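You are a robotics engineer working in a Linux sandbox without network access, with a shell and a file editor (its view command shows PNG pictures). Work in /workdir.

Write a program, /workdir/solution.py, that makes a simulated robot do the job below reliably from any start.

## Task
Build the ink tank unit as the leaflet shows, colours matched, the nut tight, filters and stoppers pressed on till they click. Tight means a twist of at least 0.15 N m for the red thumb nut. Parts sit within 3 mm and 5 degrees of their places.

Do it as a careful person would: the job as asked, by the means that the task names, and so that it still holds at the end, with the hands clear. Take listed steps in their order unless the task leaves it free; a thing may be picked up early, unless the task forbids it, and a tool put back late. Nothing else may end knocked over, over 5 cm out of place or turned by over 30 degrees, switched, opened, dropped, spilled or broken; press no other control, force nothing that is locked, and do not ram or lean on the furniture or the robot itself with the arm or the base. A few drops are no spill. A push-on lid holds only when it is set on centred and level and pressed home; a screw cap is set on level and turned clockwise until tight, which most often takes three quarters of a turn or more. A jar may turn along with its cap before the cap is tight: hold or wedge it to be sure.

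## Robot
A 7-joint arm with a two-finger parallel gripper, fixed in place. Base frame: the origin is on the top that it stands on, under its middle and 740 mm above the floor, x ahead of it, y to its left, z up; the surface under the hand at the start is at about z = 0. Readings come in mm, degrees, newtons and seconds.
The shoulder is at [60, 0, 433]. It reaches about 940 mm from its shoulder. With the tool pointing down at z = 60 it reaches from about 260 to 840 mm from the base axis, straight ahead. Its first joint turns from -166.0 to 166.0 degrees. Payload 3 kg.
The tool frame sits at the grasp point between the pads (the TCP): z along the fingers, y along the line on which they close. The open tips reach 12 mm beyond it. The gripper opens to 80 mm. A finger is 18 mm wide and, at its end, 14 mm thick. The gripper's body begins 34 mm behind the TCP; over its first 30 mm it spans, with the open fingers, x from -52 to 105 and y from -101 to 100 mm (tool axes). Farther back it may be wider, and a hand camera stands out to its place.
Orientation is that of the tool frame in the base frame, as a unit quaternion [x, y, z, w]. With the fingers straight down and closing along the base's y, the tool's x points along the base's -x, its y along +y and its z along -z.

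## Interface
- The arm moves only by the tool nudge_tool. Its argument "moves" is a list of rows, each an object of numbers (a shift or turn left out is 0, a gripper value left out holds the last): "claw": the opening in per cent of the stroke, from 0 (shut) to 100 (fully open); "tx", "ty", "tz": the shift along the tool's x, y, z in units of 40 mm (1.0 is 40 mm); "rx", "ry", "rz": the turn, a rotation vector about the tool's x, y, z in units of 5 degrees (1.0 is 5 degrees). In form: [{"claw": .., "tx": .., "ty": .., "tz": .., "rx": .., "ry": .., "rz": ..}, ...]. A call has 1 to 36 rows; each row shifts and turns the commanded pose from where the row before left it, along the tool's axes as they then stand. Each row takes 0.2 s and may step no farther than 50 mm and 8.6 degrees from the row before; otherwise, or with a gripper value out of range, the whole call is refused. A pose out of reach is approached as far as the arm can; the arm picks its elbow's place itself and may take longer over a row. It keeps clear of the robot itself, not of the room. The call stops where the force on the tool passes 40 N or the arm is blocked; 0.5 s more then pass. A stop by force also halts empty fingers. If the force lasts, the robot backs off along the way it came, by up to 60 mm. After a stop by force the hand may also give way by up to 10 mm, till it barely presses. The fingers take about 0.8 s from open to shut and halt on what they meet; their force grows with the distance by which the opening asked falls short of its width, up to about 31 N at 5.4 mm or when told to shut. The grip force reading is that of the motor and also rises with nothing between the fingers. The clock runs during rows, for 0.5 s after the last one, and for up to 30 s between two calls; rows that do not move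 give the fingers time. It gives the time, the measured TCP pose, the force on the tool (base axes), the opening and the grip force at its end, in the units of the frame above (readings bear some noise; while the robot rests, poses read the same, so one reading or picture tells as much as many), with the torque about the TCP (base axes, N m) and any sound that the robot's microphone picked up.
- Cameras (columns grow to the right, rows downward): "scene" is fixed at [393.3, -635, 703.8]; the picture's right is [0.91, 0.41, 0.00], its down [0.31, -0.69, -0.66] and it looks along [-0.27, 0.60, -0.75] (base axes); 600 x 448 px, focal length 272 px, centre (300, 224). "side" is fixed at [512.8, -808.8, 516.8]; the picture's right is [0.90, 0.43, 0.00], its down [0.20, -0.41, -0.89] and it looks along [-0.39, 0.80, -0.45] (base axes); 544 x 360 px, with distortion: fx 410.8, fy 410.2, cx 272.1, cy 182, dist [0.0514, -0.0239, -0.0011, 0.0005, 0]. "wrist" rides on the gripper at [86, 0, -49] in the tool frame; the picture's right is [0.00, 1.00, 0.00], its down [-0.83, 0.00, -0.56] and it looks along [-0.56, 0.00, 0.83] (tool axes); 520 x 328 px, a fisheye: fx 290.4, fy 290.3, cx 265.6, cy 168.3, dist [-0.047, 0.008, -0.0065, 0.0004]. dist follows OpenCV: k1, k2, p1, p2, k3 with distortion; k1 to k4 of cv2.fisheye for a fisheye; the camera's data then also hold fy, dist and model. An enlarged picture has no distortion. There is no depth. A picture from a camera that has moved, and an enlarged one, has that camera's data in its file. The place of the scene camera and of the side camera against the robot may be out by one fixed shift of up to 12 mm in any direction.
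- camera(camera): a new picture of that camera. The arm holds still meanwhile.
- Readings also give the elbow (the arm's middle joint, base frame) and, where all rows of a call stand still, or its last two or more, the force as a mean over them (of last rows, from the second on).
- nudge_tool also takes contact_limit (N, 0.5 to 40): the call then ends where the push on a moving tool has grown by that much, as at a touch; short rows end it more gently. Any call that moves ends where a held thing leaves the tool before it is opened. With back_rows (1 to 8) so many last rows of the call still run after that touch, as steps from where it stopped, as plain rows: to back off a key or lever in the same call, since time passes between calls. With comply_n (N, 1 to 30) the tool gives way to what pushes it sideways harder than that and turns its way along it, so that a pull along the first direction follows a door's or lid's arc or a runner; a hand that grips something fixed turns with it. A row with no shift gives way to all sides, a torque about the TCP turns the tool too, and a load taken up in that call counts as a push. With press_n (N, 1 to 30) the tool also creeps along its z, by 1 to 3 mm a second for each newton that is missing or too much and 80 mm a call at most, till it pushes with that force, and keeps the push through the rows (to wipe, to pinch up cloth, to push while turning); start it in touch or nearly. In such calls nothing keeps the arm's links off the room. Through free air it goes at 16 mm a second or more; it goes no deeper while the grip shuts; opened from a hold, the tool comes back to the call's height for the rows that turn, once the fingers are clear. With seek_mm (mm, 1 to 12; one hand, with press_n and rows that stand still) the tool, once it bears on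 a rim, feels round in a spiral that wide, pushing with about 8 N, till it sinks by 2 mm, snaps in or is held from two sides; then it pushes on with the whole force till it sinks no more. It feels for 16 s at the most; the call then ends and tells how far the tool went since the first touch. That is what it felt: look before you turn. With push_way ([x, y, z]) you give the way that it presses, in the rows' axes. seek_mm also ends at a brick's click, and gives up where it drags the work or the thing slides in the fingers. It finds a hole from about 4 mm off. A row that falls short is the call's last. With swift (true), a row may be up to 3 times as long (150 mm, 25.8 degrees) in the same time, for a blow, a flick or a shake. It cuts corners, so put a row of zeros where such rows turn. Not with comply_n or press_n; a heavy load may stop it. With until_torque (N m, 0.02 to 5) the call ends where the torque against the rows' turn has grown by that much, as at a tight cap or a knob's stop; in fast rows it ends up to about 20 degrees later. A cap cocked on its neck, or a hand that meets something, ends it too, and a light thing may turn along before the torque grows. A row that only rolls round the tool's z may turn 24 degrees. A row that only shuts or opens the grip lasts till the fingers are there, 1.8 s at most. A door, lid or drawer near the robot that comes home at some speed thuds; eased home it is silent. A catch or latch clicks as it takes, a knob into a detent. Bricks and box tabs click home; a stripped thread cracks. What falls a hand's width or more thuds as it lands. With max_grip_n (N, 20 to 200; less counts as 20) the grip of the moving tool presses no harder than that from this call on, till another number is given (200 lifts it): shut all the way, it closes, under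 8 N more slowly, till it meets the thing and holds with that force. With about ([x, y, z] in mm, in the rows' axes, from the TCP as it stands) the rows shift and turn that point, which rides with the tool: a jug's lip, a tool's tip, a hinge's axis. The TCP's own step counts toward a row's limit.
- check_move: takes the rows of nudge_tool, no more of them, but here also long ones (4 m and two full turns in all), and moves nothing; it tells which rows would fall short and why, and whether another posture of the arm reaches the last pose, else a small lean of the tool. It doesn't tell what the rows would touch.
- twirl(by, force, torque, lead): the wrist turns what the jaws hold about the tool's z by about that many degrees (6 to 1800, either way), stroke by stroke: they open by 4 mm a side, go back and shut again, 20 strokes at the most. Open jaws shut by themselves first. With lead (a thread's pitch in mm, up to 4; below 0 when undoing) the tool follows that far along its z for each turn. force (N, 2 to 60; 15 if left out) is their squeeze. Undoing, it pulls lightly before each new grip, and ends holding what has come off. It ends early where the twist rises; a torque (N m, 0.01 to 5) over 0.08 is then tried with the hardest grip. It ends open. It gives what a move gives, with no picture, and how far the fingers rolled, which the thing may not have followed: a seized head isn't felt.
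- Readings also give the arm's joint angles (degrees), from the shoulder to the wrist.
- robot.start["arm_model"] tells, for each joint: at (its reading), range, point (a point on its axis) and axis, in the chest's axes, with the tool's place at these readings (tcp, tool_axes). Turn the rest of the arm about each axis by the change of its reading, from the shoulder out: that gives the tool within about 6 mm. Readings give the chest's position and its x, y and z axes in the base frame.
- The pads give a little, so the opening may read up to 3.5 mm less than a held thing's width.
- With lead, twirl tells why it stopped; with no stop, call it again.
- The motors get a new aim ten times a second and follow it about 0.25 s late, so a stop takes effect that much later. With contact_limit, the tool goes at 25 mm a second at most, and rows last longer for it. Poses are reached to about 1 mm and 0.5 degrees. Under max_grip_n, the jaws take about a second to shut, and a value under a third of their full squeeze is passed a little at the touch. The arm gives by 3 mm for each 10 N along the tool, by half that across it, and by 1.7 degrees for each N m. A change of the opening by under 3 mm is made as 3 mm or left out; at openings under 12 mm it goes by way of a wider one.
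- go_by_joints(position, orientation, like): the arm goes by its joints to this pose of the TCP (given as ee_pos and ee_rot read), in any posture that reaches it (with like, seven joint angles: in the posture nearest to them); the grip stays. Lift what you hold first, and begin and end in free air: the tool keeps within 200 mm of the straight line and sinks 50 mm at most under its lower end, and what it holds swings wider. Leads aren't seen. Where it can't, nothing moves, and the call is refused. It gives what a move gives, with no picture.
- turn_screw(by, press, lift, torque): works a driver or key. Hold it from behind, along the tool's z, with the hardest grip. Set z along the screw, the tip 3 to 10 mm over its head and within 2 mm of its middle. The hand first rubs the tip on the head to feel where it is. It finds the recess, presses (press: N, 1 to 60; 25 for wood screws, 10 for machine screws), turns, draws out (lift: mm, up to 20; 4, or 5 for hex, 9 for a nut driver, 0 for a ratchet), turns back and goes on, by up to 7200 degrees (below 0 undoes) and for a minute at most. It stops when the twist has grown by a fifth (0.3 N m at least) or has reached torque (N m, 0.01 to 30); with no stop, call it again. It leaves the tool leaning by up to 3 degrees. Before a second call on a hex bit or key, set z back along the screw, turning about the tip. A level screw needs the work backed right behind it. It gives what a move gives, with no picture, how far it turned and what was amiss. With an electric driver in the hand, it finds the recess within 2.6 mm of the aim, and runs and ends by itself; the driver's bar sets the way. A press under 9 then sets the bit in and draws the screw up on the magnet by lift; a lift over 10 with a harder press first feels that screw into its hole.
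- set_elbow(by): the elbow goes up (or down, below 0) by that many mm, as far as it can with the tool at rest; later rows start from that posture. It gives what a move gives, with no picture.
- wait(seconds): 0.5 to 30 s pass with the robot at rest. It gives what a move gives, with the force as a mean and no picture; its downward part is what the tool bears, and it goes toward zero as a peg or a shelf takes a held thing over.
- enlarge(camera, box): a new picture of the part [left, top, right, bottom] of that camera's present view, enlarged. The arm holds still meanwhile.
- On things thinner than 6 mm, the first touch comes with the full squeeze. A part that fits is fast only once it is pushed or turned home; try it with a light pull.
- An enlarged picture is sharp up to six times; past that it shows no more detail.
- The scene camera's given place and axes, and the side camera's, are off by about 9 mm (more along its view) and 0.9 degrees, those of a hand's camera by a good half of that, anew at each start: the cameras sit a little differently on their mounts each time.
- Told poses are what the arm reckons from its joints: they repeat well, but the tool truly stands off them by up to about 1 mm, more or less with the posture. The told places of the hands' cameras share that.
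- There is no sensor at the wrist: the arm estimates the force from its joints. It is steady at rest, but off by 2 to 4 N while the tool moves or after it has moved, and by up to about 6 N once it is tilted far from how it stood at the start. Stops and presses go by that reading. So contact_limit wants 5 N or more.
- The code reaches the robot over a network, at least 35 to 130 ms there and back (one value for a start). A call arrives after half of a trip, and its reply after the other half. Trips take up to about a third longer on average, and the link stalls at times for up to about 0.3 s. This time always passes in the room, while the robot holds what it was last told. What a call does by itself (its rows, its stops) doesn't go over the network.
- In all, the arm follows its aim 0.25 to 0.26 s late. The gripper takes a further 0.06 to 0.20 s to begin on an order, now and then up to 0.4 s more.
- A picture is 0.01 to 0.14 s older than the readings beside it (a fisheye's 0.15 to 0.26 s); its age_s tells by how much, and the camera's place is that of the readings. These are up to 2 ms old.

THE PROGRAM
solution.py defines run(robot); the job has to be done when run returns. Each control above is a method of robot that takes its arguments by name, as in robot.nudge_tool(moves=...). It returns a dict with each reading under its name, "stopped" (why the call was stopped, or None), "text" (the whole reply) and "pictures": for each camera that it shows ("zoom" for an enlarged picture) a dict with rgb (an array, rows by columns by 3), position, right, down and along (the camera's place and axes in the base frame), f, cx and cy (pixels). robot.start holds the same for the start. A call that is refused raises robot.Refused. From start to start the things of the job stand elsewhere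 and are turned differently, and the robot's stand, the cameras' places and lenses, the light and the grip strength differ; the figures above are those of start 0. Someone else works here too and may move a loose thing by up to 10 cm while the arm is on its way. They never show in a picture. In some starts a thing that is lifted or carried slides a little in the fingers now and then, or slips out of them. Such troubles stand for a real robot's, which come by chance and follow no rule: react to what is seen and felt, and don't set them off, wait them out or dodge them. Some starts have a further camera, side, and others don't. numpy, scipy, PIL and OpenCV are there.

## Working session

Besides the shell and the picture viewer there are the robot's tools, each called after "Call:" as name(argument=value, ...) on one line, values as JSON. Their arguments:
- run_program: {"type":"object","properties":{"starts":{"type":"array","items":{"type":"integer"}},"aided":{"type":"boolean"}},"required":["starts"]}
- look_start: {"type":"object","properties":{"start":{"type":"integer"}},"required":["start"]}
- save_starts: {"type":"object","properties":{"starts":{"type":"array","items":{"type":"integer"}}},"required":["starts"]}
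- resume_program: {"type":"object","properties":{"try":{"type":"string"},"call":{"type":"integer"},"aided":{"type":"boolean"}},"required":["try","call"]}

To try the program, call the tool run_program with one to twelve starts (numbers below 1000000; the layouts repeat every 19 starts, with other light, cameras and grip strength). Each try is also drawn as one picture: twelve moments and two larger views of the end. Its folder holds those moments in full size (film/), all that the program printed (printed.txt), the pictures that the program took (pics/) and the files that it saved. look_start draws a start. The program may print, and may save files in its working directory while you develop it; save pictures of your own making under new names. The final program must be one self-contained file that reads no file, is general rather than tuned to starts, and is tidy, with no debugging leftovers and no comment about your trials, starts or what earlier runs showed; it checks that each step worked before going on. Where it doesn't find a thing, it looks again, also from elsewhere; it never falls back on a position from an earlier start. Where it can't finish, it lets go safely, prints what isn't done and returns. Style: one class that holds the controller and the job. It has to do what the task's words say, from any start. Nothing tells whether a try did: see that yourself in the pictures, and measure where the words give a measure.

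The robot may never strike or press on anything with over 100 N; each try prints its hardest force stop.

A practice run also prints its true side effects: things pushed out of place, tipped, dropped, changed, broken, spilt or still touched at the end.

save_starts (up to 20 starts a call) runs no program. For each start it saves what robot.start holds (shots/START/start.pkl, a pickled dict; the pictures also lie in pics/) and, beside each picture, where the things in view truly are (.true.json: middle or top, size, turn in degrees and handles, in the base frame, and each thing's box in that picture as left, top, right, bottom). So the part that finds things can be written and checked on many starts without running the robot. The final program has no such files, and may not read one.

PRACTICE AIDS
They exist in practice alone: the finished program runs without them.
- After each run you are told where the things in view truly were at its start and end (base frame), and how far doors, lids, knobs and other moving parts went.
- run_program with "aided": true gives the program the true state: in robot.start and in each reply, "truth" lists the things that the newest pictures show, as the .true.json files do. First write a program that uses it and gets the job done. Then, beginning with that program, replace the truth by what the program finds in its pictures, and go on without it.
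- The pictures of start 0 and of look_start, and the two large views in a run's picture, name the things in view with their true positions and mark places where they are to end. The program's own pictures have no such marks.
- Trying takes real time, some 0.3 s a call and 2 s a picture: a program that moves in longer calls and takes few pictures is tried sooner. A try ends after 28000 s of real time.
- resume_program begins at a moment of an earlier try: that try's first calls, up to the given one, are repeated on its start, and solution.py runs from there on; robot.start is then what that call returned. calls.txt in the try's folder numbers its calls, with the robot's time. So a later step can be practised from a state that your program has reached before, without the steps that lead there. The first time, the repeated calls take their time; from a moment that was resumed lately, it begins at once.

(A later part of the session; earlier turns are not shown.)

```bash
cd /workdir && cat src/g_plan.py
```

```text
    # ------------------------------------------------------------------ planning

    def ways_down(self, tools, boxes, opening, rise, closed=None, load=(), spare=0.0, back=raised):
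        """For tool poses that are come at from `rise` above or behind: the joints there and a cost (inf: barred)."""
        joints, costs = np.zeros((len(tools), 7)), np.full(len(tools), np.inf)
        gaps = np.where(self.clearance(tools, self.floors(), opening, closed, most=1.0) > 0, 8.0, 0.0)
        for lift in [height for height in (0, 4, 10, 20, 40, 70) if height < rise] + [rise]:
            free = gaps > 0
            gaps[free] = np.minimum(gaps[free], self.clearance(
                back(tools[free], lift), boxes, opening, None if lift else closed, load, most=8.0) - spare)
        free = np.flatnonzero(gaps > 0)
        if len(free):
            joints[free], costs[free] = self.postures(tools[free], boxes, back(tools[free], rise))
            costs[free] += 6 / (gaps[free] + 1)
        return joints, costs

    def holds(self, kind, frame):
        """How the pads may close on a thing.

        Each hold has the direction, the thing's width that way, good places for the pads' middle,
        points of which they must cover one, and a cost.
        """
        if kind == "holder":
            width, heights = NUT_HANDLE if self.things["thumb nut"].begun else STUD_HANDLE
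            walls = [(side * x, y, BAY_RIM + 1.5) for x in WALL_X for y in (6, 13) for side in (1, -1)]
            return [(frame[:3, 0], 3.5, walls, np.subtract(walls, (0, 0, 3)), 0)] + [
                (turn[:3, 1], width, on_axis(heights), on_axis((97, 103)), 4) for turn in spun(frame, 15)[:12]]
        if kind in ("tray", "rack"):
            shares = np.linspace(-0.8, 0.8, 9)
            rims = [np.array([np.insert([share, 1], axis, side) for side in (-1, 1) for share in shares])
                    * (*np.subtract(TRAY_HALF, TRAY_RIM / 2), RIM_TOP + 1) for axis in (0, 1)]
            return [(frame[:3, axis], TRAY_RIM, rim, rim, 0) for axis, rim in enumerate(rims)]
        along = on_axis(GRIP_AT[kind])
        if kind == "tank":
            core = list(product((-12, 0, 12), (-17, -8, 0, 8, 17), range(11, 72, 5)))
            return [(frame[:3, axis], 2 * TANK_HALF[axis], along, core, 0) for axis in (1, 0)]
        if kind == "bar":
            return [(frame[:3, axis], 2 * BAR_HALF[axis], along, list(product((-9, 0, 9), (-2, 2), (-2, 2))), 0)
                    for axis in (1, 2)]
        (radius, foot, top, _, _), length = max(TURNED[kind]), TURNED[kind][-1][2]
        widest, ends = on_axis(np.linspace(foot + 1.5, top - 1.5, 6)), ring(min(TURNED[kind])[0] - 1.2, length / 2)
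        if abs(frame[2, 2]) > 0.8:
            return [(turn[:3, 1], 2 * radius, along, widest, 0) for turn in spun(frame, 15)[:12]]
        return [(frame[:3, 1], 2 * radius, along, widest, 0),
                (frame[:3, 2], length, [(0, y, length / 2) for y in (0, -4, 4)], ends, 3)]

    def grasps(self, kind, frame, awkward=0):
        """Ways to take a part at a pose: the tool's pose, the part's pose in the shut hand, widths and a cost.

        The pads may meet it askew or rolled; as they shut they square it up, unless it is a turned part that lies.
        Awkward grasps go farther in that, and the most awkward ones take it anywhere, even with the pads' edges.
        """
        floor, rolls = self.floor_at(frame[:3, 3]), (0, -10, 10, -20, 20)
        lying = bool(kind in TURNED and abs(frame[2, 2]) <= 0.8)
        if awkward:
            skews = list(product(range(-44, 45, 11) if lying else (0, -10, 10), rolls))
        else:
            skews = [(0, roll) for roll in rolls[:5 if kind == "bar" else 3 if lying else 1]]
            skews += [(-18, 0), (18, 0)] * lying
        found = []
        for normal, width, places, spots, penalty in self.holds(kind, frame):
            if abs(normal[2]) > 0.4:
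                continue
            places = carry(frame, places)
            if awkward > 1:
                start, step = (carry(frame, (0, 0, 45)), 10) if kind == "tank" else (places[0], 4)
                places = [start + step * (way * unit(np.cross(normal, (0, 0, 1))) + (0, 0, up))
                          for way in (0, -1, 1, -2, 2, -3, 3) for up in range(3 + (kind == "tank"))]
            for side, pitch, (skew, roll) in product((90, -90), PITCHES, skews):
                hand = hand_pose((0, 0, 0), heading(normal) + side + skew, pitch, roll)
                span = width + 0.2 * (abs(skew) + abs(roll) * (kind not in TURNED))
                lowest = carry(hand, corners(self.hand_boxes(span + SLACK)[-6:]))[:, 2].min()
                closing = normal if lying else hand[:3, 1] * np.sign(hand[:3, 1] @ normal)
                square = swung(np.eye(4), normal, closing, (0, 0, 0))
                for rank, place in enumerate(places):
                    tool = hand.copy()
                    tool[:3, 3], square[:3, 3] = place - PAD_Z * hand[:3, 2], place - square[:3, :3] @ place
                    rise = max(0.0, floor + 1.0 - lowest - tool[2, 3])
                    tool[2, 3] += rise
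                    grip = np.linalg.solve(tool, square @ frame)
                    if kind in ("nut", "bar") and grip[2, 2] > 0:
                        grip = grip @ pose((0, 0, 2 * MIDDLE[kind]), (180, 0, 0))
                    bites = np.min(PAD_HALF - np.abs(carry(grip, spots) - (0, 0, PAD_Z))[:, ::2], axis=1)
                    bite = np.sort(bites)[-1 - min(abs(skew) // 11, 3) * lying]
                    if bite > (1.5 if awkward > 1 else 2.5):
                        cost = (penalty + rank / len(places) + abs(pitch) / 25 + abs(skew) / 5 + abs(roll) / 3
                                + rise / 8 + 20 / bite ** 2)
                        found.append(SimpleNamespace(tool=tool, grip=grip, width=width, span=span,
                                                     opening=span + SLACK, cost=cost))
        return [self.snug(kind, grasp) for grasp in found] if awkward > 1 and lying else found

    @staticmethod
    def snug(kind, grasp):
        """A grasp of a turned part, with the fingers opened only just round what lies between them."""
        skin = carry(grasp.grip, skin_of(kind))
        between = skin[(np.abs(skin[:, 0]) < PAD_HALF[0] + 1.5) & (skin[:, 2] < FINGER_TIP + 1.5), 1]
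        centring = pose((0, (between.min() + between.max()) / 2, 0))
        grasp.tool, grasp.grip = grasp.tool @ centring, np.linalg.solve(centring, grasp.grip)
        grasp.span = np.ceil(np.ptp(between))
        grasp.opening = grasp.span + 3
        return grasp

    def takes(self, thing, grasps):
        """Those of the grasps that the arm can make, cheapest first."""
        boxes, own = self.obstacles(thing), self.solids(thing.kind, thing.pose)
        if thing is self.holder:
            del own[1]  # the bays, which the fingers may enter
        for opening, width in {(grasp.opening, grasp.width) for grasp in grasps}:
            alike = [grasp for grasp in grasps if (grasp.opening, grasp.width) == (opening, width)]
            tools = np.array([grasp.tool for grasp in alike])
            joints, costs = self.ways_down(tools, boxes, opening, APPROACH, closed=width)
            barred = costs == np.inf
            joints[barred], costs[barred] = self.ways_down(tools[barred], boxes, opening, APPROACH, closed=width,
                                                           back=backed)
            costs[self.clearance(tools, own, opening, most=2.0) < 0.8] = np.inf
            for grasp, above, cost, slanting in zip(alike, joints, costs, barred):
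                repeats = sum(np.abs(grasp.tool[:3, :3] - tool[:3, :3]).max() < 0.2 for tool in thing.failed)
                grasp.joints, grasp.cost = above, grasp.cost + cost + 5 * repeats + 3 * slanting
                grasp.start = (backed if slanting else raised)(grasp.tool, APPROACH) if cost < np.inf else None
        return self.distinct(thing, [grasp for grasp in grasps if grasp.cost < np.inf])

    @staticmethod
    def distinct(thing, grasps):
        """The grasps, cheapest first, and only one of those that hold the part alike."""
        found = {}
        for grasp in sorted(grasps, key=lambda grasp: grasp.cost):
            key = grasp.grip[:3, 2 * (thing.kind in TURNED):] * (20, 20, 20, 1)[2 * (thing.kind in TURNED):]
            found.setdefault(tuple(np.round(key).astype(int).ravel()), grasp)
        return list(found.values())

    def seat(self, thing):
        """The pose that a part has in the finished unit."""
        top = BAY_FLOOR + TANK_HEIGHT
        if thing.kind in PORT_Y:
            sunk = TANK_HEIGHT + PORT_HEIGHT - ENTRY[thing.kind]
            return self.things[f"{thing.colour} tank"].pose @ pose((0, PORT_Y[thing.kind], sunk))
        return self.holder.pose @ pose({"tank": (BAY_X.get(thing.colour, 0), 0, BAY_FLOOR),
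                                        "bar": (0, 0, top + BAR_HALF[2]),
                                        "nut": (0, 0, top + 2 * BAR_HALF[2])}[thing.kind])

    @staticmethod
    def fit_grip(kind, grip):
        """Whether a part that lies so in the hand can be set in. A bar tilted up to the camera hides the unit."""
        if kind == "bar":
            return abs(grip[1, 1]) > 0.99 and lean_of(grip) < 25 and grip[0, 2] > -0.11
        if kind == "tank":
            return abs(grip[1, 1]) > 0.99 and lean_of(grip) < 47
        return abs(grip[1, 2]) < 0.1 and lean_of(grip) < (3 if kind == "nut" else 55)

    def twirl_costs(self, joints):
        """Costs of postures for turning the nut, which rolls the fifth and the last joint forward."""
        return np.abs(joints[:, 6] - self.limits[6].mean() + 70) / 20 + np.maximum(joints[:, 4] - 60, 0) / 5

    def setting(self, thing, grip, width, spare=0.4):
        """The cheapest way to set a part, held so, into the unit: its turn on its seat, the joints above and a cost."""
        spins = spun(np.eye(4), {"tank": 360, "bar": 180, "nut": 20}.get(thing.kind, 10))
        joints, costs = self.ways_down(self.seat(thing) @ spins @ np.linalg.inv(grip), self.obstacles(thing),
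                                       width + RELEASE, HOVER[thing.kind], closed=width - 2, spare=spare)
        if thing.kind == "nut":
            costs += self.twirl_costs(joints)
        return SimpleNamespace(spin=spins[costs.argmin()], joints=joints[costs.argmin()], cost=costs.min())

    def direct_take(self, thing):
        """The best grasp with which the part can go straight into the unit, or None."""
        best, least, floor = None, np.inf, np.inf
        grasps = [grasp for grasp in self.grasps(thing.kind, thing.pose) if self.fit_grip(thing.kind, grasp.grip)]
        for take in self.takes(thing, grasps)[:40]:
            if take.cost + min(floor, 8) - 2 < least:
                cost = self.setting(thing, take.grip, take.width).cost
                floor = min(floor, cost)
                if take.cost + cost < least:
                    best, least = take, take.cost + cost
        return best

    def free_spots(self, thing):
        """Clear places on the table or in a tray, between the things that were found there."""
        radius = {"bar": 105, "tank": 42}.get(thing.kind, 32)
        grid = carry(self.holder.pose, list(product(range(-520, 521, 40), range(-280, 281, 40), [0])))
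        spots = grid[[cv2.pointPolygonTest(self.known_ground, (x, y), True) > 25 for x, y, _ in grid]]
        frames = np.array([[pose(spot + (0, 0, 61))] for spot in spots])
        boxes = self.obstacles(thing) + self.solids("holder", self.holder.home)
        gaps = box_gaps(frames, np.array([(radius, radius, 60.0)]), boxes, most=50.0)
        chosen = []
        for index in np.argsort(np.linalg.norm(spots - self.middle(thing), axis=1) / 20 - gaps):
            apart = all(np.linalg.norm(spots[index] - spot) > 70 for spot in chosen)
            if apart and gaps[index] > -70 * (thing.kind == "bar"):
                chosen.append(spots[index])
        if not chosen:
            raise RuntimeError(f"I find no clear place for the {thing.name}")
        return chosen[:12]

    def resting_poses(self, thing):
        """Sets of poses on clear places for a part, the best set first: upright, lying if it rolls, and as it lay.

        Each pose has a cost, which is low where the part can be taken so as to set it in, or else to stand it up.
        """
        spots, boxes, up = self.free_spots(thing), self.obstacles(thing), np.abs(thing.pose[2, :3]).argmax()
        flat = swung(thing.pose, thing.pose[:3, up] * thing.pose[2, up], (0, 0, 1), (0, 0, 0))
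        for attitude in [np.eye(4)] + [pose(turn=(0, 90, 0))] * (thing.kind in TURNED) + [flat]:
            frame = pose(-self.middle(thing, attitude)) @ attitude
            frame = raised(frame, -corners(self.solids(thing.kind, frame))[:, 2].min())
            goals = np.array([turn @ frame for spot in spots
                              for turn in spun(pose((*spot[:2], self.floor_at(spot))), 20)])
            grasps = [grasp for grasp in self.grasps(thing.kind, goals[0]) if lean_of(grasp.grip) < 55]
            grasps = [grasp for grasp in self.distinct(thing, grasps)
                      if self.clearance(grasp.tool, self.floors(), grasp.opening, most=1.0)[0] > 0]
            fit = [grasp for grasp in grasps if self.fit_grip(thing.kind, grasp.grip)]
            good = (grasp for grasp in fit[:20] if self.setting(thing, grasp.grip, grasp.width).cost < np.inf)
            costs = np.full(len(goals), 30.0)
            for grasp in list(islice(good, 3)) or (fit + grasps)[:1]:
                tools = goals @ np.linalg.inv(goals[0]) @ grasp.tool
                costs = np.minimum(costs, self.ways_down(tools, boxes, grasp.opening, APPROACH)[1])
            yield goals, costs + np.linalg.norm(goals[:, :2, 3] - self.middle(thing)[:2], axis=1) / 150

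    def laying(self, thing, grip, width, goals, costs):
        """The cheapest way to put a part, held so, down at one of the goals: the tool's pose, the joints above, a cost.

        Where the hand needs the room, the part is let go a little tilted, or just off the floor if it is to lie.
        """
        if thing.kind in TURNED:
            grip = grip @ pose(turn=(0, 0, heading(grip[2])))
        load, boxes, lying = self.solids(thing.kind, grip, 3.0), self.obstacles(thing), bool(abs(goals[0][2, 2]) < 0.9)
        fingers = [(frame, half + 0.5) for frame, half in self.hand_boxes(width + SLACK)[-6:]]
        outermost = corners(self.solids(thing.kind, grip) + fingers * lying).T
        floors = goals[:, 2, 3] + (goals[:, 2, :3] @ corners(self.solids(thing.kind, np.eye(4))).T).min(axis=1)
        tilts = (6, 9, 12, 15) + (22, 30) * lying
        for limit, tilt in product((25, np.inf), [0] + [way * tilt for tilt in tilts for way in (1, -1)]):
            tools = goals @ np.linalg.inv(grip) @ pose(turn=(0, tilt, 0))
            tools[:, 2, 3] = floors - (tools[:, 2, :3] @ outermost).min(axis=1)
            some = np.flatnonzero((tools[:, 2, 2] < -0.55) & (costs < limit))
            joints, extra = self.ways_down(tools[some], boxes, width + SLACK, APPROACH, load=load)
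            extra += costs[some] + abs(tilt) / 2
            if extra.min(initial=np.inf) < np.inf:
                best = extra.argmin()
                return SimpleNamespace(tool=tools[some[best]], joints=joints[best], cost=extra[best])
        return None

    def roundabout_take(self, thing, awkward):
        """A grasp with which the part can be put down again so that it is better to take, or None."""
        takes, best, least = {}, None, np.inf
        for take in self.takes(thing, self.grasps(thing.kind, thing.pose, awkward)):
            takes.setdefault(tuple(np.round(20 * take.grip[:3, 2]).astype(int)), take)
        for goals, costs in self.resting_poses(thing) if takes else []:
            for take in takes.values():
                laying = take.cost + 6 < least and self.laying(thing, take.grip, take.width, goals, costs)
                if laying and take.cost + laying.cost < least:
                    best, least = take, take.cost + laying.cost
            if best:
                break
        return best

    def cargo(self, carrier):
        """The parts that lie on a tray or sit in the unit."""
        return self.riders(carrier) + [part for part in self.things.values() if carrier.colour == "wood"
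                                       and part.kind in ENTRY and on_tray(carrier.pose, self.middle(part))]

    def ease(self, thing, awkward=2):
        """A measure of how many ways there are to take a part, and how good they are."""
        return sum(take.cost ** -2 for take in self.takes(thing, self.grasps(thing.kind, thing.pose, awkward)))

    def dragging(self, bar):
        """The best way to drag the bar, under the edge of the shut fingers, towards where it can be taken, or None.

        A toppled bar is dragged crosswise from near its leading edge, which tips it back.
        """
        start, boxes, tipping, plans = bar.pose, self.obstacles(bar), toppled(bar, bar.pose), []
        crosswise = spun(pose(turn=(0, 0, heading(start[:3, 0]) + 90)), 180 if tipping else 30)
        hands = np.array([turn @ hand_pose((0, 0, 0), 0, pitch) @ pose((np.sign(pitch) * PAD_HALF[0], 0, -FINGER_TIP))
                          for turn in crosswise for pitch in PITCHES if abs(pitch) > 20 * tipping])
        for way in crosswise[:, :3, 0]:
            steps, promise = np.array([pose(far * way) for far in range(0, 121, 5)]), 0.0
            last = last_of(self.clear_steps(bar, steps, 2.0))
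            for index in [] if tipping else range(last, 1, -6):
                bar.pose = steps[index] @ start
                promise = max(promise, self.ease(bar, 0) / index)
            bar.pose, shift = start, steps[4 if tipping else min(last, 10)]
            if promise or tipping and last > 1:
                tools = pose(start[:3, 3] + (0, 0, BAR_HALF[2 - tipping]) + 2 * tipping * way) @ hands
                joints, costs = self.ways_down(tools, boxes, 0, APPROACH)
                costs += self.ways_down(shift @ tools, boxes, 0, APPROACH)[1] - 3 * np.log(promise or 1)
                plans += [SimpleNamespace(tool=tools[index], joints=joints[index], shift=shift, cost=costs[index])
                          for index in np.flatnonzero(costs < np.inf)]
        return min(plans, key=lambda plan: plan.cost, default=None)

    def tray_shifts(self, thing):
        """Small shifts of a tray that would give the hand more room at a part on it or beside it, the best first."""
        found, start, least = [], thing.pose, 2 * self.ease(thing)
        for tray, turn in product(self.trays, spun(np.eye(4), 30)):
            before, cargo = tray.pose, self.cargo(tray)
            way = tray.home[:3, 3] + TRAY_PLAY * turn[:3, 0] - before[:3, 3]
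            steps = np.array([pose(share * way) for share in np.linspace(0, 1, 21)])
            shift = steps[last_of(self.clear_steps(tray, steps))]
            if on_tray(before, self.middle(thing), 40) and np.linalg.norm(shift[:3, 3]) > 15:
                tray.pose, thing.pose = shift @ before, shift @ start if any(part is thing for part in cargo) else start
                found.append((self.ease(thing), tray, shift[:3, 3]))
                tray.pose, thing.pose = before, start
        return [option[1:] for option in sorted(found, key=lambda option: -option[0]) if option[0] > least]

    def clear_steps(self, thing, steps, graze=4.0):
        """After which of some moves, the first of them none, a thing is clear of those round it, but for a graze."""
        frames, halves = (np.array(column) for column in zip(*self.solids(thing.kind, thing.pose)[:4]))
        gaps = box_gaps(steps[:, None] @ frames, halves, self.obstacles(thing, *self.cargo(thing)))
        return gaps > min(gaps[0], 0) - graze

    def way_up(self):
        """Tool poses that take the hand and its load up from where they are, round anything that overhangs them."""
        boxes, load, plans = self.obstacles(), self.load(), []
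        least = min(self.clearance(self.tool, boxes, self.gap, load=load)[0] - 0.5, 2.0)
        for lift, far, angle in [(16, 0, 0)] + list(product((16, 2), (15, 25, 50, 75, 110), range(0, 360, 30))):
            aside = pose(turn=(0, 0, angle))[:3, 0] * far + (0, 0, 16)
            shifts = np.vstack([np.linspace((0, 0, lift), aside, 8), np.linspace(aside, aside + (0, 0, 110), 12)])
            tools = np.array([pose(shift) for shift in shifts]) @ self.tool
            gap = self.clearance(tools, boxes, self.gap, load=load).min()
            if any(gap <= plan[0] for plan in plans):
                continue
            stations = [pose(shift) @ self.tool
                        for shift in [(0, 0, lift), aside] * (far > 0) + [aside + (0, 0, APPROACH - 16)]]
            rows = [row for start, end in zip([self.tool] + stations, stations)
                    for row in self.rows(end, 10.0, start=start)]
            if "fall short" not in self.robot.check_move(moves=rows)["text"]:
                plans.append((gap, stations))
                if gap > least:
                    break
        return plans[-1][1] if plans else []
```

```bash
cd /workdir && cat dev/rp.py dev/mkx.py; grep -n "def skin_of" -A16 src/b_shapes.py; grep -n "def toppled" -A8 src/*.py; ls dev | head -100
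```

```text
"""replay helper: load fits.pkl of a run"""
import sys,pickle,copy,numpy as np,cv2,glob,os
from types import SimpleNamespace
np.set_printoptions(precision=1,suppress=True,linewidth=200)
src=''.join(open(f).read() for f in sorted(glob.glob('/workdir/src/[a-y]_*.py')))
exec(compile(src,'sol','exec'),globals())
class Rb:
    class Refused(Exception): pass
def load(run):
    run=run if os.path.isdir(run) else glob.glob('/workdir/runs/'+run)[0]
    V,F,start=pickle.load(open(run+'/fits.pkl','rb'))
    for f in F: f.setdefault('tag',None)
    return SimpleNamespace(V=V,F=F,start=start,dir=run)
def builder(R,i):
    r=Rb(); r.start=R.start; b=InkUnitBuilder(r); s=copy.deepcopy(R.F[i]['state'])
    for n,t in s['things'].items(): vars(b.things[n]).update(vars(t))
    b.held=s['held'] and b.things[s['held']]
    for k in('mount','tool','joints','gap','known_ground'): setattr(b,k,s[k])
    for t in [b.holder]+b.trays:
        if t.home is None: t.home=s['home'] if t is b.holder and s.get('home') is not None else t.pose

    return b
def view(R,b,k):
    d=R.V[k]; rgb=cv2.imdecode(d['png'],1)
    v=SimpleNamespace(logs=np.log(cv2.GaussianBlur(rgb.astype(np.float32),(0,0),0.8)+12),blurred={},rgb=rgb,id=k,**{q:d[q] for q in('told','tool','hand','f','centre')})
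    return b.settle_eye(v)
def overlay(b,v,items,h=420):
    im=np.ascontiguousarray(v.rgb[...,::-1]).copy()
    for (t,P),c in zip(items,[(0,255,0),(255,0,255),(0,255,255),(255,255,0)]*9):
        o=outline(v,t,P,0.8*GRAIN[t.kind]/2)
        for p in o.pixels: cv2.circle(im,(int(round(p[0])),int(round(p[1]))),1,c,-1)
    return cv2.resize(im,(int(im.shape[1]*h/im.shape[0]),h),interpolation=cv2.INTER_AREA)
def sheet(ims,cols=3,path='/tmp/a.png'):
    w=max(i.shape[1] for i in ims); h=max(i.shape[0] for i in ims); rows=-(-len(ims)//cols)
    S=np.zeros((rows*h,cols*w,3),np.uint8)
    for k,i in enumerate(ims): S[k//cols*h:k//cols*h+i.shape[0],k%cols*w:k%cols*w+i.shape[1]]=i
    cv2.imwrite(path,S)
def show(R,ids,cols=3,h=380):
    ims=[]
    for i in ids:
        f=R.F[i]; b=builder(R,i); t=b.things[f['name']]
        for k in f['views'][:3]:
            im=overlay(b,view(R,b,k),[(t,f['pose'])] if f['pose'] is not None else [],h); cv2.putText(im,'%d %s'%(i,f['name']),(5,18),0,0.6,(255,255,255),2); ims.append(im)
    sheet(ims,cols)
if __name__=='__main__':
    show(load(sys.argv[1]),[int(a) for a in sys.argv[2:]])
"""mkx.py run fit_index script -> builds solution.py that resumes with that state"""
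import sys,base64,zlib,subprocess; sys.path.insert(0,'/workdir/dev')
exec(open('/workdir/dev/s10.py').read().split('def plan')[0])
R=load(sys.argv[1]); i=int(sys.argv[2]); b=withtrays(R,i)
st={k:v for k,v in R.start.items() if k in('arm_model','chest position','ee_pos','ee_rot','finger_gap','joint angles')}
st['pictures']={'wrist':{k:v for k,v in R.start['pictures']['wrist'].items() if k!='rgb'}}
blob=base64.b85encode(zlib.compress(pickle.dumps((st,b.things,b.mount,b.known_ground,b.held and b.held.name,None)))).decode()
open('/tmp/x_state.py','w').write('''
def resumed(robot):
    import base64,zlib
    st,things,mount,ground,held,home=pickle.loads(zlib.decompress(base64.b85decode(%r)))
    st['pictures']['wrist']['rgb']=np.zeros((328,520,3))
    class W:
        start=st
        def __getattr__(s,k): return getattr(robot,k)
    b=InkUnitBuilder(Spy(W()))
    for n,t in things.items(): vars(b.things[n]).update(vars(t))
    b.mount,b.known_ground,b.held=mount,ground,held and b.things[held]; b.rest(); return b
def run(robot):
    b=resumed(robot)
    try: experiment(b)
    finally: pickle.dump((VIEWS,FITS,b.robot.start),open('fits.pkl','wb'))
def experiment(b): b.build()
'''%blob)
subprocess.run(['./mk.sh','dev/log.py','/tmp/x_state.py']+sys.argv[3:],cwd='/workdir')
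28:def skin_of(kind):
29-    """Points all over a turned part."""
30-    return np.vstack([ring(radius, height) for radius, foot, top, _, _ in TURNED[kind]
31-                      for height in np.linspace(foot, top, 9)])
32-
33-
34-def on_axis(heights):
35-    return [(0, 0, height) for height in heights]
36-
37-
38-def solid(tone, points):
39-    """A convex piece of a thing that shows in a tone."""
40-    points = np.array(list(points), float)
41-    return SimpleNamespace(tone=tone, points=points, planes=np.unique(ConvexHull(points).equations.round(5), axis=0))
42-
43-
44-def patch(tone, points, facing):
src/b_shapes.py:125:def toppled(thing, frame):
src/b_shapes.py-126-    """Whether a thing is the bar and lies on its flank."""
src/b_shapes.py-127-    return thing.kind == "bar" and bool(abs(frame[2, 1]) > 0.7)
src/b_shapes.py-128-
src/b_shapes.py-129-
src/b_shapes.py-130-def guise(thing, frame):
src/b_shapes.py-131-    """What a thing shows by: its colour, but a stopper on its tank only by edges and a toppled bar by its flanks."""
src/b_shapes.py-132-    if thing.kind == "stopper" and thing.begun:
src/b_shapes.py-133-        return "edge"
base.py
c1.py
c2.py
cal.pkl
cal2.pkl
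drop.py
e1.py
e2.py
e3.py
e4.py
e5.py
e6.py
e7.py
e8.py
e9.py
fit0.py
g.sh
l1.py
lay.py
log.py
m1.py
m2.py
m3.py
m4.py
m5.py
m6.py
m7.py
mc.py
mkx.py
mont.py
mv.py
off.py
p1.py
par.pkl
par2.pkl
press.py
rp.py
s10.py
solution_050.py
src_036
src_039
src_041
src_042
src_044
src_045
src_046
src_047
src_048
src_049
src_058
src_064
src_067
src_old
sub.py
things20.pkl
things21.pkl
things22.pkl
things23.pkl
things25.pkl
things26.pkl
things27.pkl
things28.pkl
things29.pkl
thingst0.pkl
thingst5.pkl
v0.py
v1.py
v2.py
v3.py
v4.py
v5.py
v6.py
v7.py
v8.py
why.py
wrap.py
x0.py
x1.py
x2.py
x3.py
x4.py
x5.py
x6.py
x7.py
```

```bash
cd /workdir && cat src/f_find.py src/d_look.py; sed -n 166,222p runs/067_start158/log.txt | cut -c1-200
```

```text
    # ------------------------------------------------------------------ finding things

    def go_high(self, azimuth):
        """Takes the hand high over the table, close to the robot. Tells whether it got there."""
        goal = pose(turn=(0, 0, azimuth)) @ hand_pose((380, 0, 390), 0, 14)
        joints, costs = self.postures(goal[None], self.obstacles())
        return costs[0] < np.inf and self.travel(joints[0])

    def mount_by_fingers(self):
        """What a picture of the fingers tells of the camera's mount, or None if they can't be made out."""
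        self.set_opening(SIGHT_GAP)
        view = self.look(carry(self.tool, (0, 0, PAD_Z)), 115)
        self.set_opening(80)
        view.hand = []

        def fit_from(mount, search):
            self.mount = np.array(mount, float)
            return self.fit(SimpleNamespace(kind="fingers", colour=None), view.tool, [self.settle_eye(view)], search,
                            spread=(0.2, 0.1, 0.3, 0.1, 0.1, 0.1), axes=view.tool, slop=0.1,
                            mount=(np.zeros(6), np.diag(np.repeat((8, 0.5), 3) ** -2.0)))

        fits = [fit_from((x, 0, z, 0, 0, 0), 18) for x, z in product(range(-18, 19, 3), range(-24, 25, 8))]
        best = best_of(fit_from(fit.mount[0], 3) for fit in sorted(fits, key=lambda fit: -fit.evidence)[:8])
        self.mount = best.mount[0] * (best.share > SEEN)
        return best.mount if best.share > SEEN else None

    def get_bearings(self):
        """Finds the holder and the leaflet, and learns from close looks at the holder how the camera is mounted."""
        holder, first, views, mount = self.holder, heading(self.tool[:3, 3]), [], None
        for azimuth in [first] + sorted(range(-140, 141, 35), key=lambda angle: abs(angle) + 0.5 * abs(angle - first)):
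            if not (self.go_high(azimuth) and (mount := mount or self.mount_by_fingers())):
                continue
            views.append(self.look(carry(self.tool @ self.camera, (0, 0, 500)), 2000))
            if holder.pose is None:
                self.take_best(holder, self.sightings(holder, views[-1:], np.zeros(3), 1000, tries=3))
            if holder.pose is not None and len(views) > 2:
                self.take_best(self.leaflet, self.sightings(self.leaflet, views, holder.pose[:3, 3], 350, tries=4))
            if self.leaflet.pose is not None:
                break
        else:
            raise RuntimeError("I don't find the holder and the leaflet")
        views = []
        for distance, slant in ((330, 20), (300, 34), (300, 34), (260, 44), (240, 24)):
            if self.face(self.middle(holder), distance, [(slant, 0)], views, [holder], holder.pose[:3, 1]):
                views.append(self.look(self.middle(holder), 270))
                level = raised(holder.pose, TABLE - holder.pose[2, 3])
                fit = self.fit(holder, level, views, 8, slop=0.5, mount=mount)
                if fit.share > SEEN:
                    self.place(holder, fit.pose, 0.5)
                else:
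                    self.mount = mount[0]
                    views = [self.settle_eye(view) for view in views[:-1]]

    def take_best(self, thing, fits):
        """Notes the best of the fits as the thing's rough place, if it is good enough."""
        if fits and fits[0].share > SEEN:
            self.place(thing, fits[0].pose, 4.0)

    def sweep(self, spots, towards=None):
        """Pictures from above of wide patches of the table."""
        return [self.look(spot, 430) for spot in spots if self.face(spot, 430, [(20, 0), (5, 0)], towards=towards)]

    def sweep_table(self, towards=None):
        patches = ((-400, -170), (-400, 90), (-130, 130), (-130, -170), (130, -170), (130, 130), (400, 90), (400, -170))
        return self.sweep(carry(self.holder.pose, [(x, y, 10) for x, y in patches]), towards)

    def survey(self):
        """Finds roughly where all the parts lie, and what ground they lie on."""
        views, doubtful = self.sweep_table(), []
        self.find_trays(views)
        for thing in self.things.values():
            if thing.pose is None:
                tries = 45 if thing.colour == "black" else 12
                fits = self.sightings(thing, views, self.holder.pose[:3, 3], 750, tries=tries)
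                if fits and fits[0].share > SEEN + 0.12 and fits[0].evidence > 3:
                    self.place(thing, fits[0].pose, 4.0)
                else:
                    doubtful.append((thing, fits))
        for thing, fits in doubtful:
            if not self.follow_up(thing, fits, []):
                self.search(thing, self.holder.pose[:3, 3])
        places = [self.middle(thing) for thing in self.things.values()]
        places += list(corners(self.floors()[1:]))
        places += list(carry(self.leaflet.pose, [(side * LEAFLET_WIDTH / 2, 0, 0) for side in (-1, 1)]))
        self.known_ground = cv2.convexHull(np.array(places, np.float32)[:, :2].copy())
        self.holder.home = self.holder.pose

    def rested(self, thing, frame):
        """A fitted pose, set down on the floor that it nearly touches; a turned part's y axis is made level."""
        middle, least = self.middle(thing, frame), {"bar": 0.025, "tank": 0.05}.get(thing.kind, 0.1)
        if thing.kind in TURNED and abs(frame[2, 2]) < 0.98:
            slope = np.degrees(np.arccos(np.clip(frame[2, 2], -1, 1)))
            frame = (pose(middle, (0, 0, heading(frame[:3, 2]))) @ pose(turn=(0, slope, 0))
                     @ pose((0, 0, -MIDDLE[thing.kind])))
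        frame = swung(frame, frame[:3, :3] @ np.where(np.abs(frame[2, :3]) > least, frame[2, :3], 0), (0, 0, 1), middle)
        lowest = corners(self.solids(thing.kind, frame))[:, 2].min()
        return raised(frame, self.floor_at(middle) - lowest) if lowest < self.floor_at(middle) + 3 else frame

    def settled(self, thing, frame, views, search=3):
        """Fits a thing anew as it rests, free only to shift and turn on the floor."""
        return self.fit(thing, self.rested(thing, frame), views, search, spread=(5, 5, 0.02, 0.02, 0.02, 10))

    def examine(self, thing):
        """Looks closely, from two sides, for a thing where it is thought to be. Tells whether it is there."""
        (distance, span), near, views = CLOSE_UP[thing.kind], self.middle(thing), []
        lowest = corners(self.solids(thing.kind, thing.pose))[:, 2].min()
        ground = np.append(near[:2], lowest if lowest > WOOD_TOP + 5 else 0)
        enough = SEEN + 0.2 * (thing.kind == "bar") - 0.01 * len(self.riders(thing))
        for _ in range(3):
            if not self.face(near, distance, [(34, 0), (14, 20), (20, 0)], views, [thing, *self.riders(thing)]):
                break
            views.append(self.look(near, span))
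            if len(views) > 1:
                fits = self.sightings(thing, views, ground, 60 if thing is self.holder else 25, FALLEN, slop=0.6)
                if fits and fits[0].share > enough and fits[0].views > 1:
                    self.place(thing, self.settled(thing, fits[0].pose, views).pose, 0.5)
                    self.watch_trays(views)
                    return True
                if not fits or fits[0].share < SEEN - 0.15:
                    break
        thing.doubt = 5.0
        return False

    def follow_up(self, thing, fits, empty):
        """Examines the best of the fits, but for the places that proved empty. Tells whether it found the thing."""
        count, before = len(empty), thing.pose
        for fit in fits:
            spot = self.middle(thing, fit.pose)
            fresh = all(np.linalg.norm(spot - other) > 20 for other in empty)
            if fresh and fit.share > SEEN - 0.12 and len(empty) < count + 3:
                self.place(thing, fit.pose, 5.0)
                if self.examine(thing):
                    return True
                empty.append(spot)
        self.place(thing, before)
        return False

    def search(self, thing, near):
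        """Finds a thing round about a place, else anywhere on the table or on the unit."""
        ground, tries = np.append(near[:2], 0), 45 if thing.colour == "black" else 15
        tops = [np.append(self.holder.pose[:2, 3], top)
                for top in (BAY_RIM, BAY_FLOOR + TANK_HEIGHT + 3) if thing is not self.holder]
        for rounds in (((False, 0), (False, 120), (True, 240)), ((True, 0), (True, 120))):
            empty = []
            for wide, towards in rounds:
                towards = pose(turn=(0, 0, towards))[:3, 0]
                views = self.sweep_table(towards) if wide else self.sweep([ground], towards)
                fits = self.sightings(thing, views, ground, 1000, FALLEN, tries=tries)
                fits += [fit for top in tops for fit in self.sightings(thing, views, top, 120, FALLEN, tries=4)]
                if self.follow_up(thing, sorted(fits, key=lambda fit: -fit.evidence), empty):
                    return
        raise RuntimeError(f"I don't find the {thing.name}")

    def locate(self, thing):
        """Finds a thing exactly: where it was last seen, or else wherever it has got to."""
        if not self.examine(thing):
            self.search(thing, self.middle(thing))

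    def watch_trays(self, views):
        """Renews where the trays stand from close views, and finds them anew if one has gone from its place."""
        for tray in self.trays:
            fit = self.fit(tray, tray.pose, views, 5, (2, 2, 0.1, 0.02, 0.02, 0.3))
            if fit.share > SEEN + 0.1:
                self.place(tray, raised(fit.pose, -fit.pose[2, 3]))
            elif fit.evidence < -2.5:
                self.find_trays(self.sweep_table())
                return

    def watch_tanks(self, near):
        """Follows up any loose tank near a place that no longer stands where it stood."""
        loose = [thing for thing in self.things.values() if thing.kind == "tank" and not thing.seated
                 and thing.pose is not None and 1 < np.linalg.norm(self.middle(thing) - near) < 280]
        view = self.look(near, 2000) if loose else None
        for thing in loose:
            fit = self.fit(thing, thing.pose, [view], 5, slop=1.0)
            if fit.views and fit.evidence < -0.5:
                self.locate(thing)

    # ------------------------------------------------------------------ pictures

    def look(self, target, span):
        """An enlarged picture from the hand's camera that covers `span` round the target."""
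        self.rest()
        lens, local = self.lens, carry(np.linalg.inv(self.tool @ self.misfit() @ self.camera), target)
        angle = np.arctan2(np.linalg.norm(local[:2]), local[2])
        radius = lens["f"] * angle * (1 + np.dot(lens["dist"], angle ** np.arange(2, 9, 2)))
        size = np.array(lens["rgb"].shape[1::-1])
        half = np.clip(lens["f"] * np.arctan2(span / 2, np.linalg.norm(local)), size[0] / 12, size[1] / 2)
        middle = np.clip((lens["cx"], lens["cy"]) + radius * unit(local[:2]), half, size - half)
        window = [int(round(value)) for value in (*(middle - half), *(middle + half))]
        picture = self.robot.enlarge(camera="wrist", box=window)["pictures"]["zoom"]
        hand = [(self.tool @ frame, half + 1) for frame, half in self.hand_boxes(self.gap)[-6:] + self.load()]
        logs = np.log(cv2.GaussianBlur(picture["rgb"].astype(np.float32), (0, 0), 0.8) + 12)
        return self.settle_eye(SimpleNamespace(logs=logs, blurred={}, told=eye_of(picture), tool=self.tool, hand=hand,
                                               f=picture["f"], centre=np.array((picture["cx"], picture["cy"])) - 0.5))

    def face(self, target, distance, slants, unlike=(), ignored=(), towards=None):
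        """Takes the camera to a clear view of the target, at one of the slants from the vertical.

        Each slant comes with how far above the picture's middle the target is to lie; a held part hides the middle.
        It shuns the lines of sight of the views `unlike` and favours the heading `towards`. Tells whether it got there.
        """
        tools, eyes = [], []
        for yaw, (slant, aside) in product(range(0, 360, 20), slants):
            aside = 20 if self.held else aside
            tool = hand_pose((0, 0, 0), yaw, CAMERA_SLANT - slant - aside)
            eye = tool @ self.misfit() @ self.camera @ pose(turn=(aside, 0, 0))
            tools.append(pose(target - carry(eye, (0, 0, distance))) @ tool)
            eyes.append(target - distance * eye[:3, 2])
        tools, boxes = np.array(tools), self.obstacles()
        sights = unit(target - np.array(eyes))
        joints, costs = self.postures(tools, boxes)
        costs += np.abs(joints - self.joints) @ (2, 1, 1, 1, 1, 1, 0.5) / 100
        costs[self.clearance(tools, boxes + self.floors(), self.gap, load=self.load()) < 15] = np.inf
        around = target + 10 * np.array([(0, 0, 0), (1, 0, 0), (-1, 0, 0), (0, 1, 0), (0, -1, 0)])
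        screens = self.obstacles(*ignored)
        costs += [20 * hidden(eye, around, screens).mean() for eye in eyes]
        for view in unlike:
            apart = np.degrees(np.arccos(np.clip(sights @ unit(target - view.told[:3, 3]), -1, 1)))
            costs += np.maximum(45 - apart, 0) / 3
        if towards is not None:
            costs += 6 * (1 - unit(sights[:, :2]) @ unit(towards[:2]))
        if any(costs[index] < np.inf and self.travel(joints[index]) for index in np.argsort(costs)[:6]):
            return True
        flatter = [(slant + 10, aside) for slant, aside in slants if slant < 50]
        return bool(flatter) and self.face(target, distance + 15, flatter, unlike, ignored, towards)
  sight122 search black tank ['0.47/0.6', '0.31/-0.9', '0.30/-1.1'] [332.7  45.1  35.5] axis [0.1 0.9 0.4]  6.9s
   #254 go_by_joints REFUSED it found no way there; nothing moved
   #255 go_by_joints REFUSED it found no way there; nothing moved
   #256 go_by_joints REFUSED it found no way there; nothing moved
   #257 go_by_joints REFUSED it found no way there; nothing moved
   #257 go_by_joints REFUSED it found no way there; nothing moved
   #258 go_by_joints REFUSED it found no way there; nothing moved
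   #258 go_by_joints REFUSED it found no way there; nothing moved
   #258 go_by_joints REFUSED it found no way there; nothing moved
   #258 go_by_joints REFUSED it found no way there; nothing moved
   #258 go_by_joints REFUSED it found no way there; nothing moved
   #258 go_by_joints REFUSED it found no way there; nothing moved
   #259 go_by_joints REFUSED it found no way there; nothing moved
   #259 go_by_joints REFUSED it found no way there; nothing moved
   #259 go_by_joints REFUSED it found no way there; nothing moved
   #259 go_by_joints REFUSED it found no way there; nothing moved
   #259 go_by_joints REFUSED it found no way there; nothing moved
   #259 go_by_joints REFUSED it found no way there; nothing moved
   #259 go_by_joints REFUSED it found no way there; nothing moved
   #259 go_by_joints REFUSED it found no way there; nothing moved
   #259 go_by_joints REFUSED it found no way there; nothing moved
   #259 go_by_joints REFUSED it found no way there; nothing moved
   #259 go_by_joints REFUSED it found no way there; nothing moved
   #259 go_by_joints REFUSED it found no way there; nothing moved
   #259 go_by_joints REFUSED it found no way there; nothing moved
   #266 go_by_joints REFUSED it found no way there; nothing moved
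   #267 go_by_joints REFUSED it found no way there; nothing moved
   #268 go_by_joints REFUSED it found no way there; nothing moved
   #268 go_by_joints REFUSED it found no way there; nothing moved
   #268 go_by_joints REFUSED it found no way there; nothing moved
   #268 go_by_joints REFUSED it found no way there; nothing moved
   #268 go_by_joints REFUSED it found no way there; nothing moved
   #268 go_by_joints REFUSED it found no way there; nothing moved
   #268 go_by_joints REFUSED it found no way there; nothing moved
   #268 go_by_joints REFUSED it found no way there; nothing moved
   #268 go_by_joints REFUSED it found no way there; nothing moved
   #268 go_by_joints REFUSED it found no way there; nothing moved
   #268 go_by_joints REFUSED it found no way there; nothing moved
   #268 go_by_joints REFUSED it found no way there; nothing moved
   #268 go_by_joints REFUSED it found no way there; nothing moved
   #268 go_by_joints REFUSED it found no way there; nothing moved
   #268 go_by_joints REFUSED it found no way there; nothing moved
   #268 go_by_joints REFUSED it found no way there; nothing moved
   #268 go_by_joints REFUSED it found no way there; nothing moved
   #268 go_by_joints REFUSED it found no way there; nothing moved
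   #268 go_by_joints REFUSED it found no way there; nothing moved
   #268 go_by_joints REFUSED it found no way there; nothing moved
   #268 go_by_joints REFUSED it found no way there; nothing moved
   #268 go_by_joints REFUSED it found no way there; nothing moved
  sight123 examine black tank ['0.78/7.4', '0.77/7.2', '0.77/7.2'] [169.4 -42.6  23.5] axis [-0.2 -1.   0. ]  3.6s
  fit124 examine black tank share 0.74 ev 6.7 moved [ 0.8 -0.1 -0. ] [-0.  0. -0.] 
  fit125 examine fittings tray share 0.95 ev 7.7 moved [ 1.2  0.5 -0. ] [ 0.  -0.   0.2] 
  fit126 examine tank tray share 0.76 ev 1.4 moved [-0.   0.5  0. ] [-0.  0. -0.] 
  take127 None 0.0s
  take128 None 0.0s
  take129 None 0.4s
  take130 None 3.1s
```

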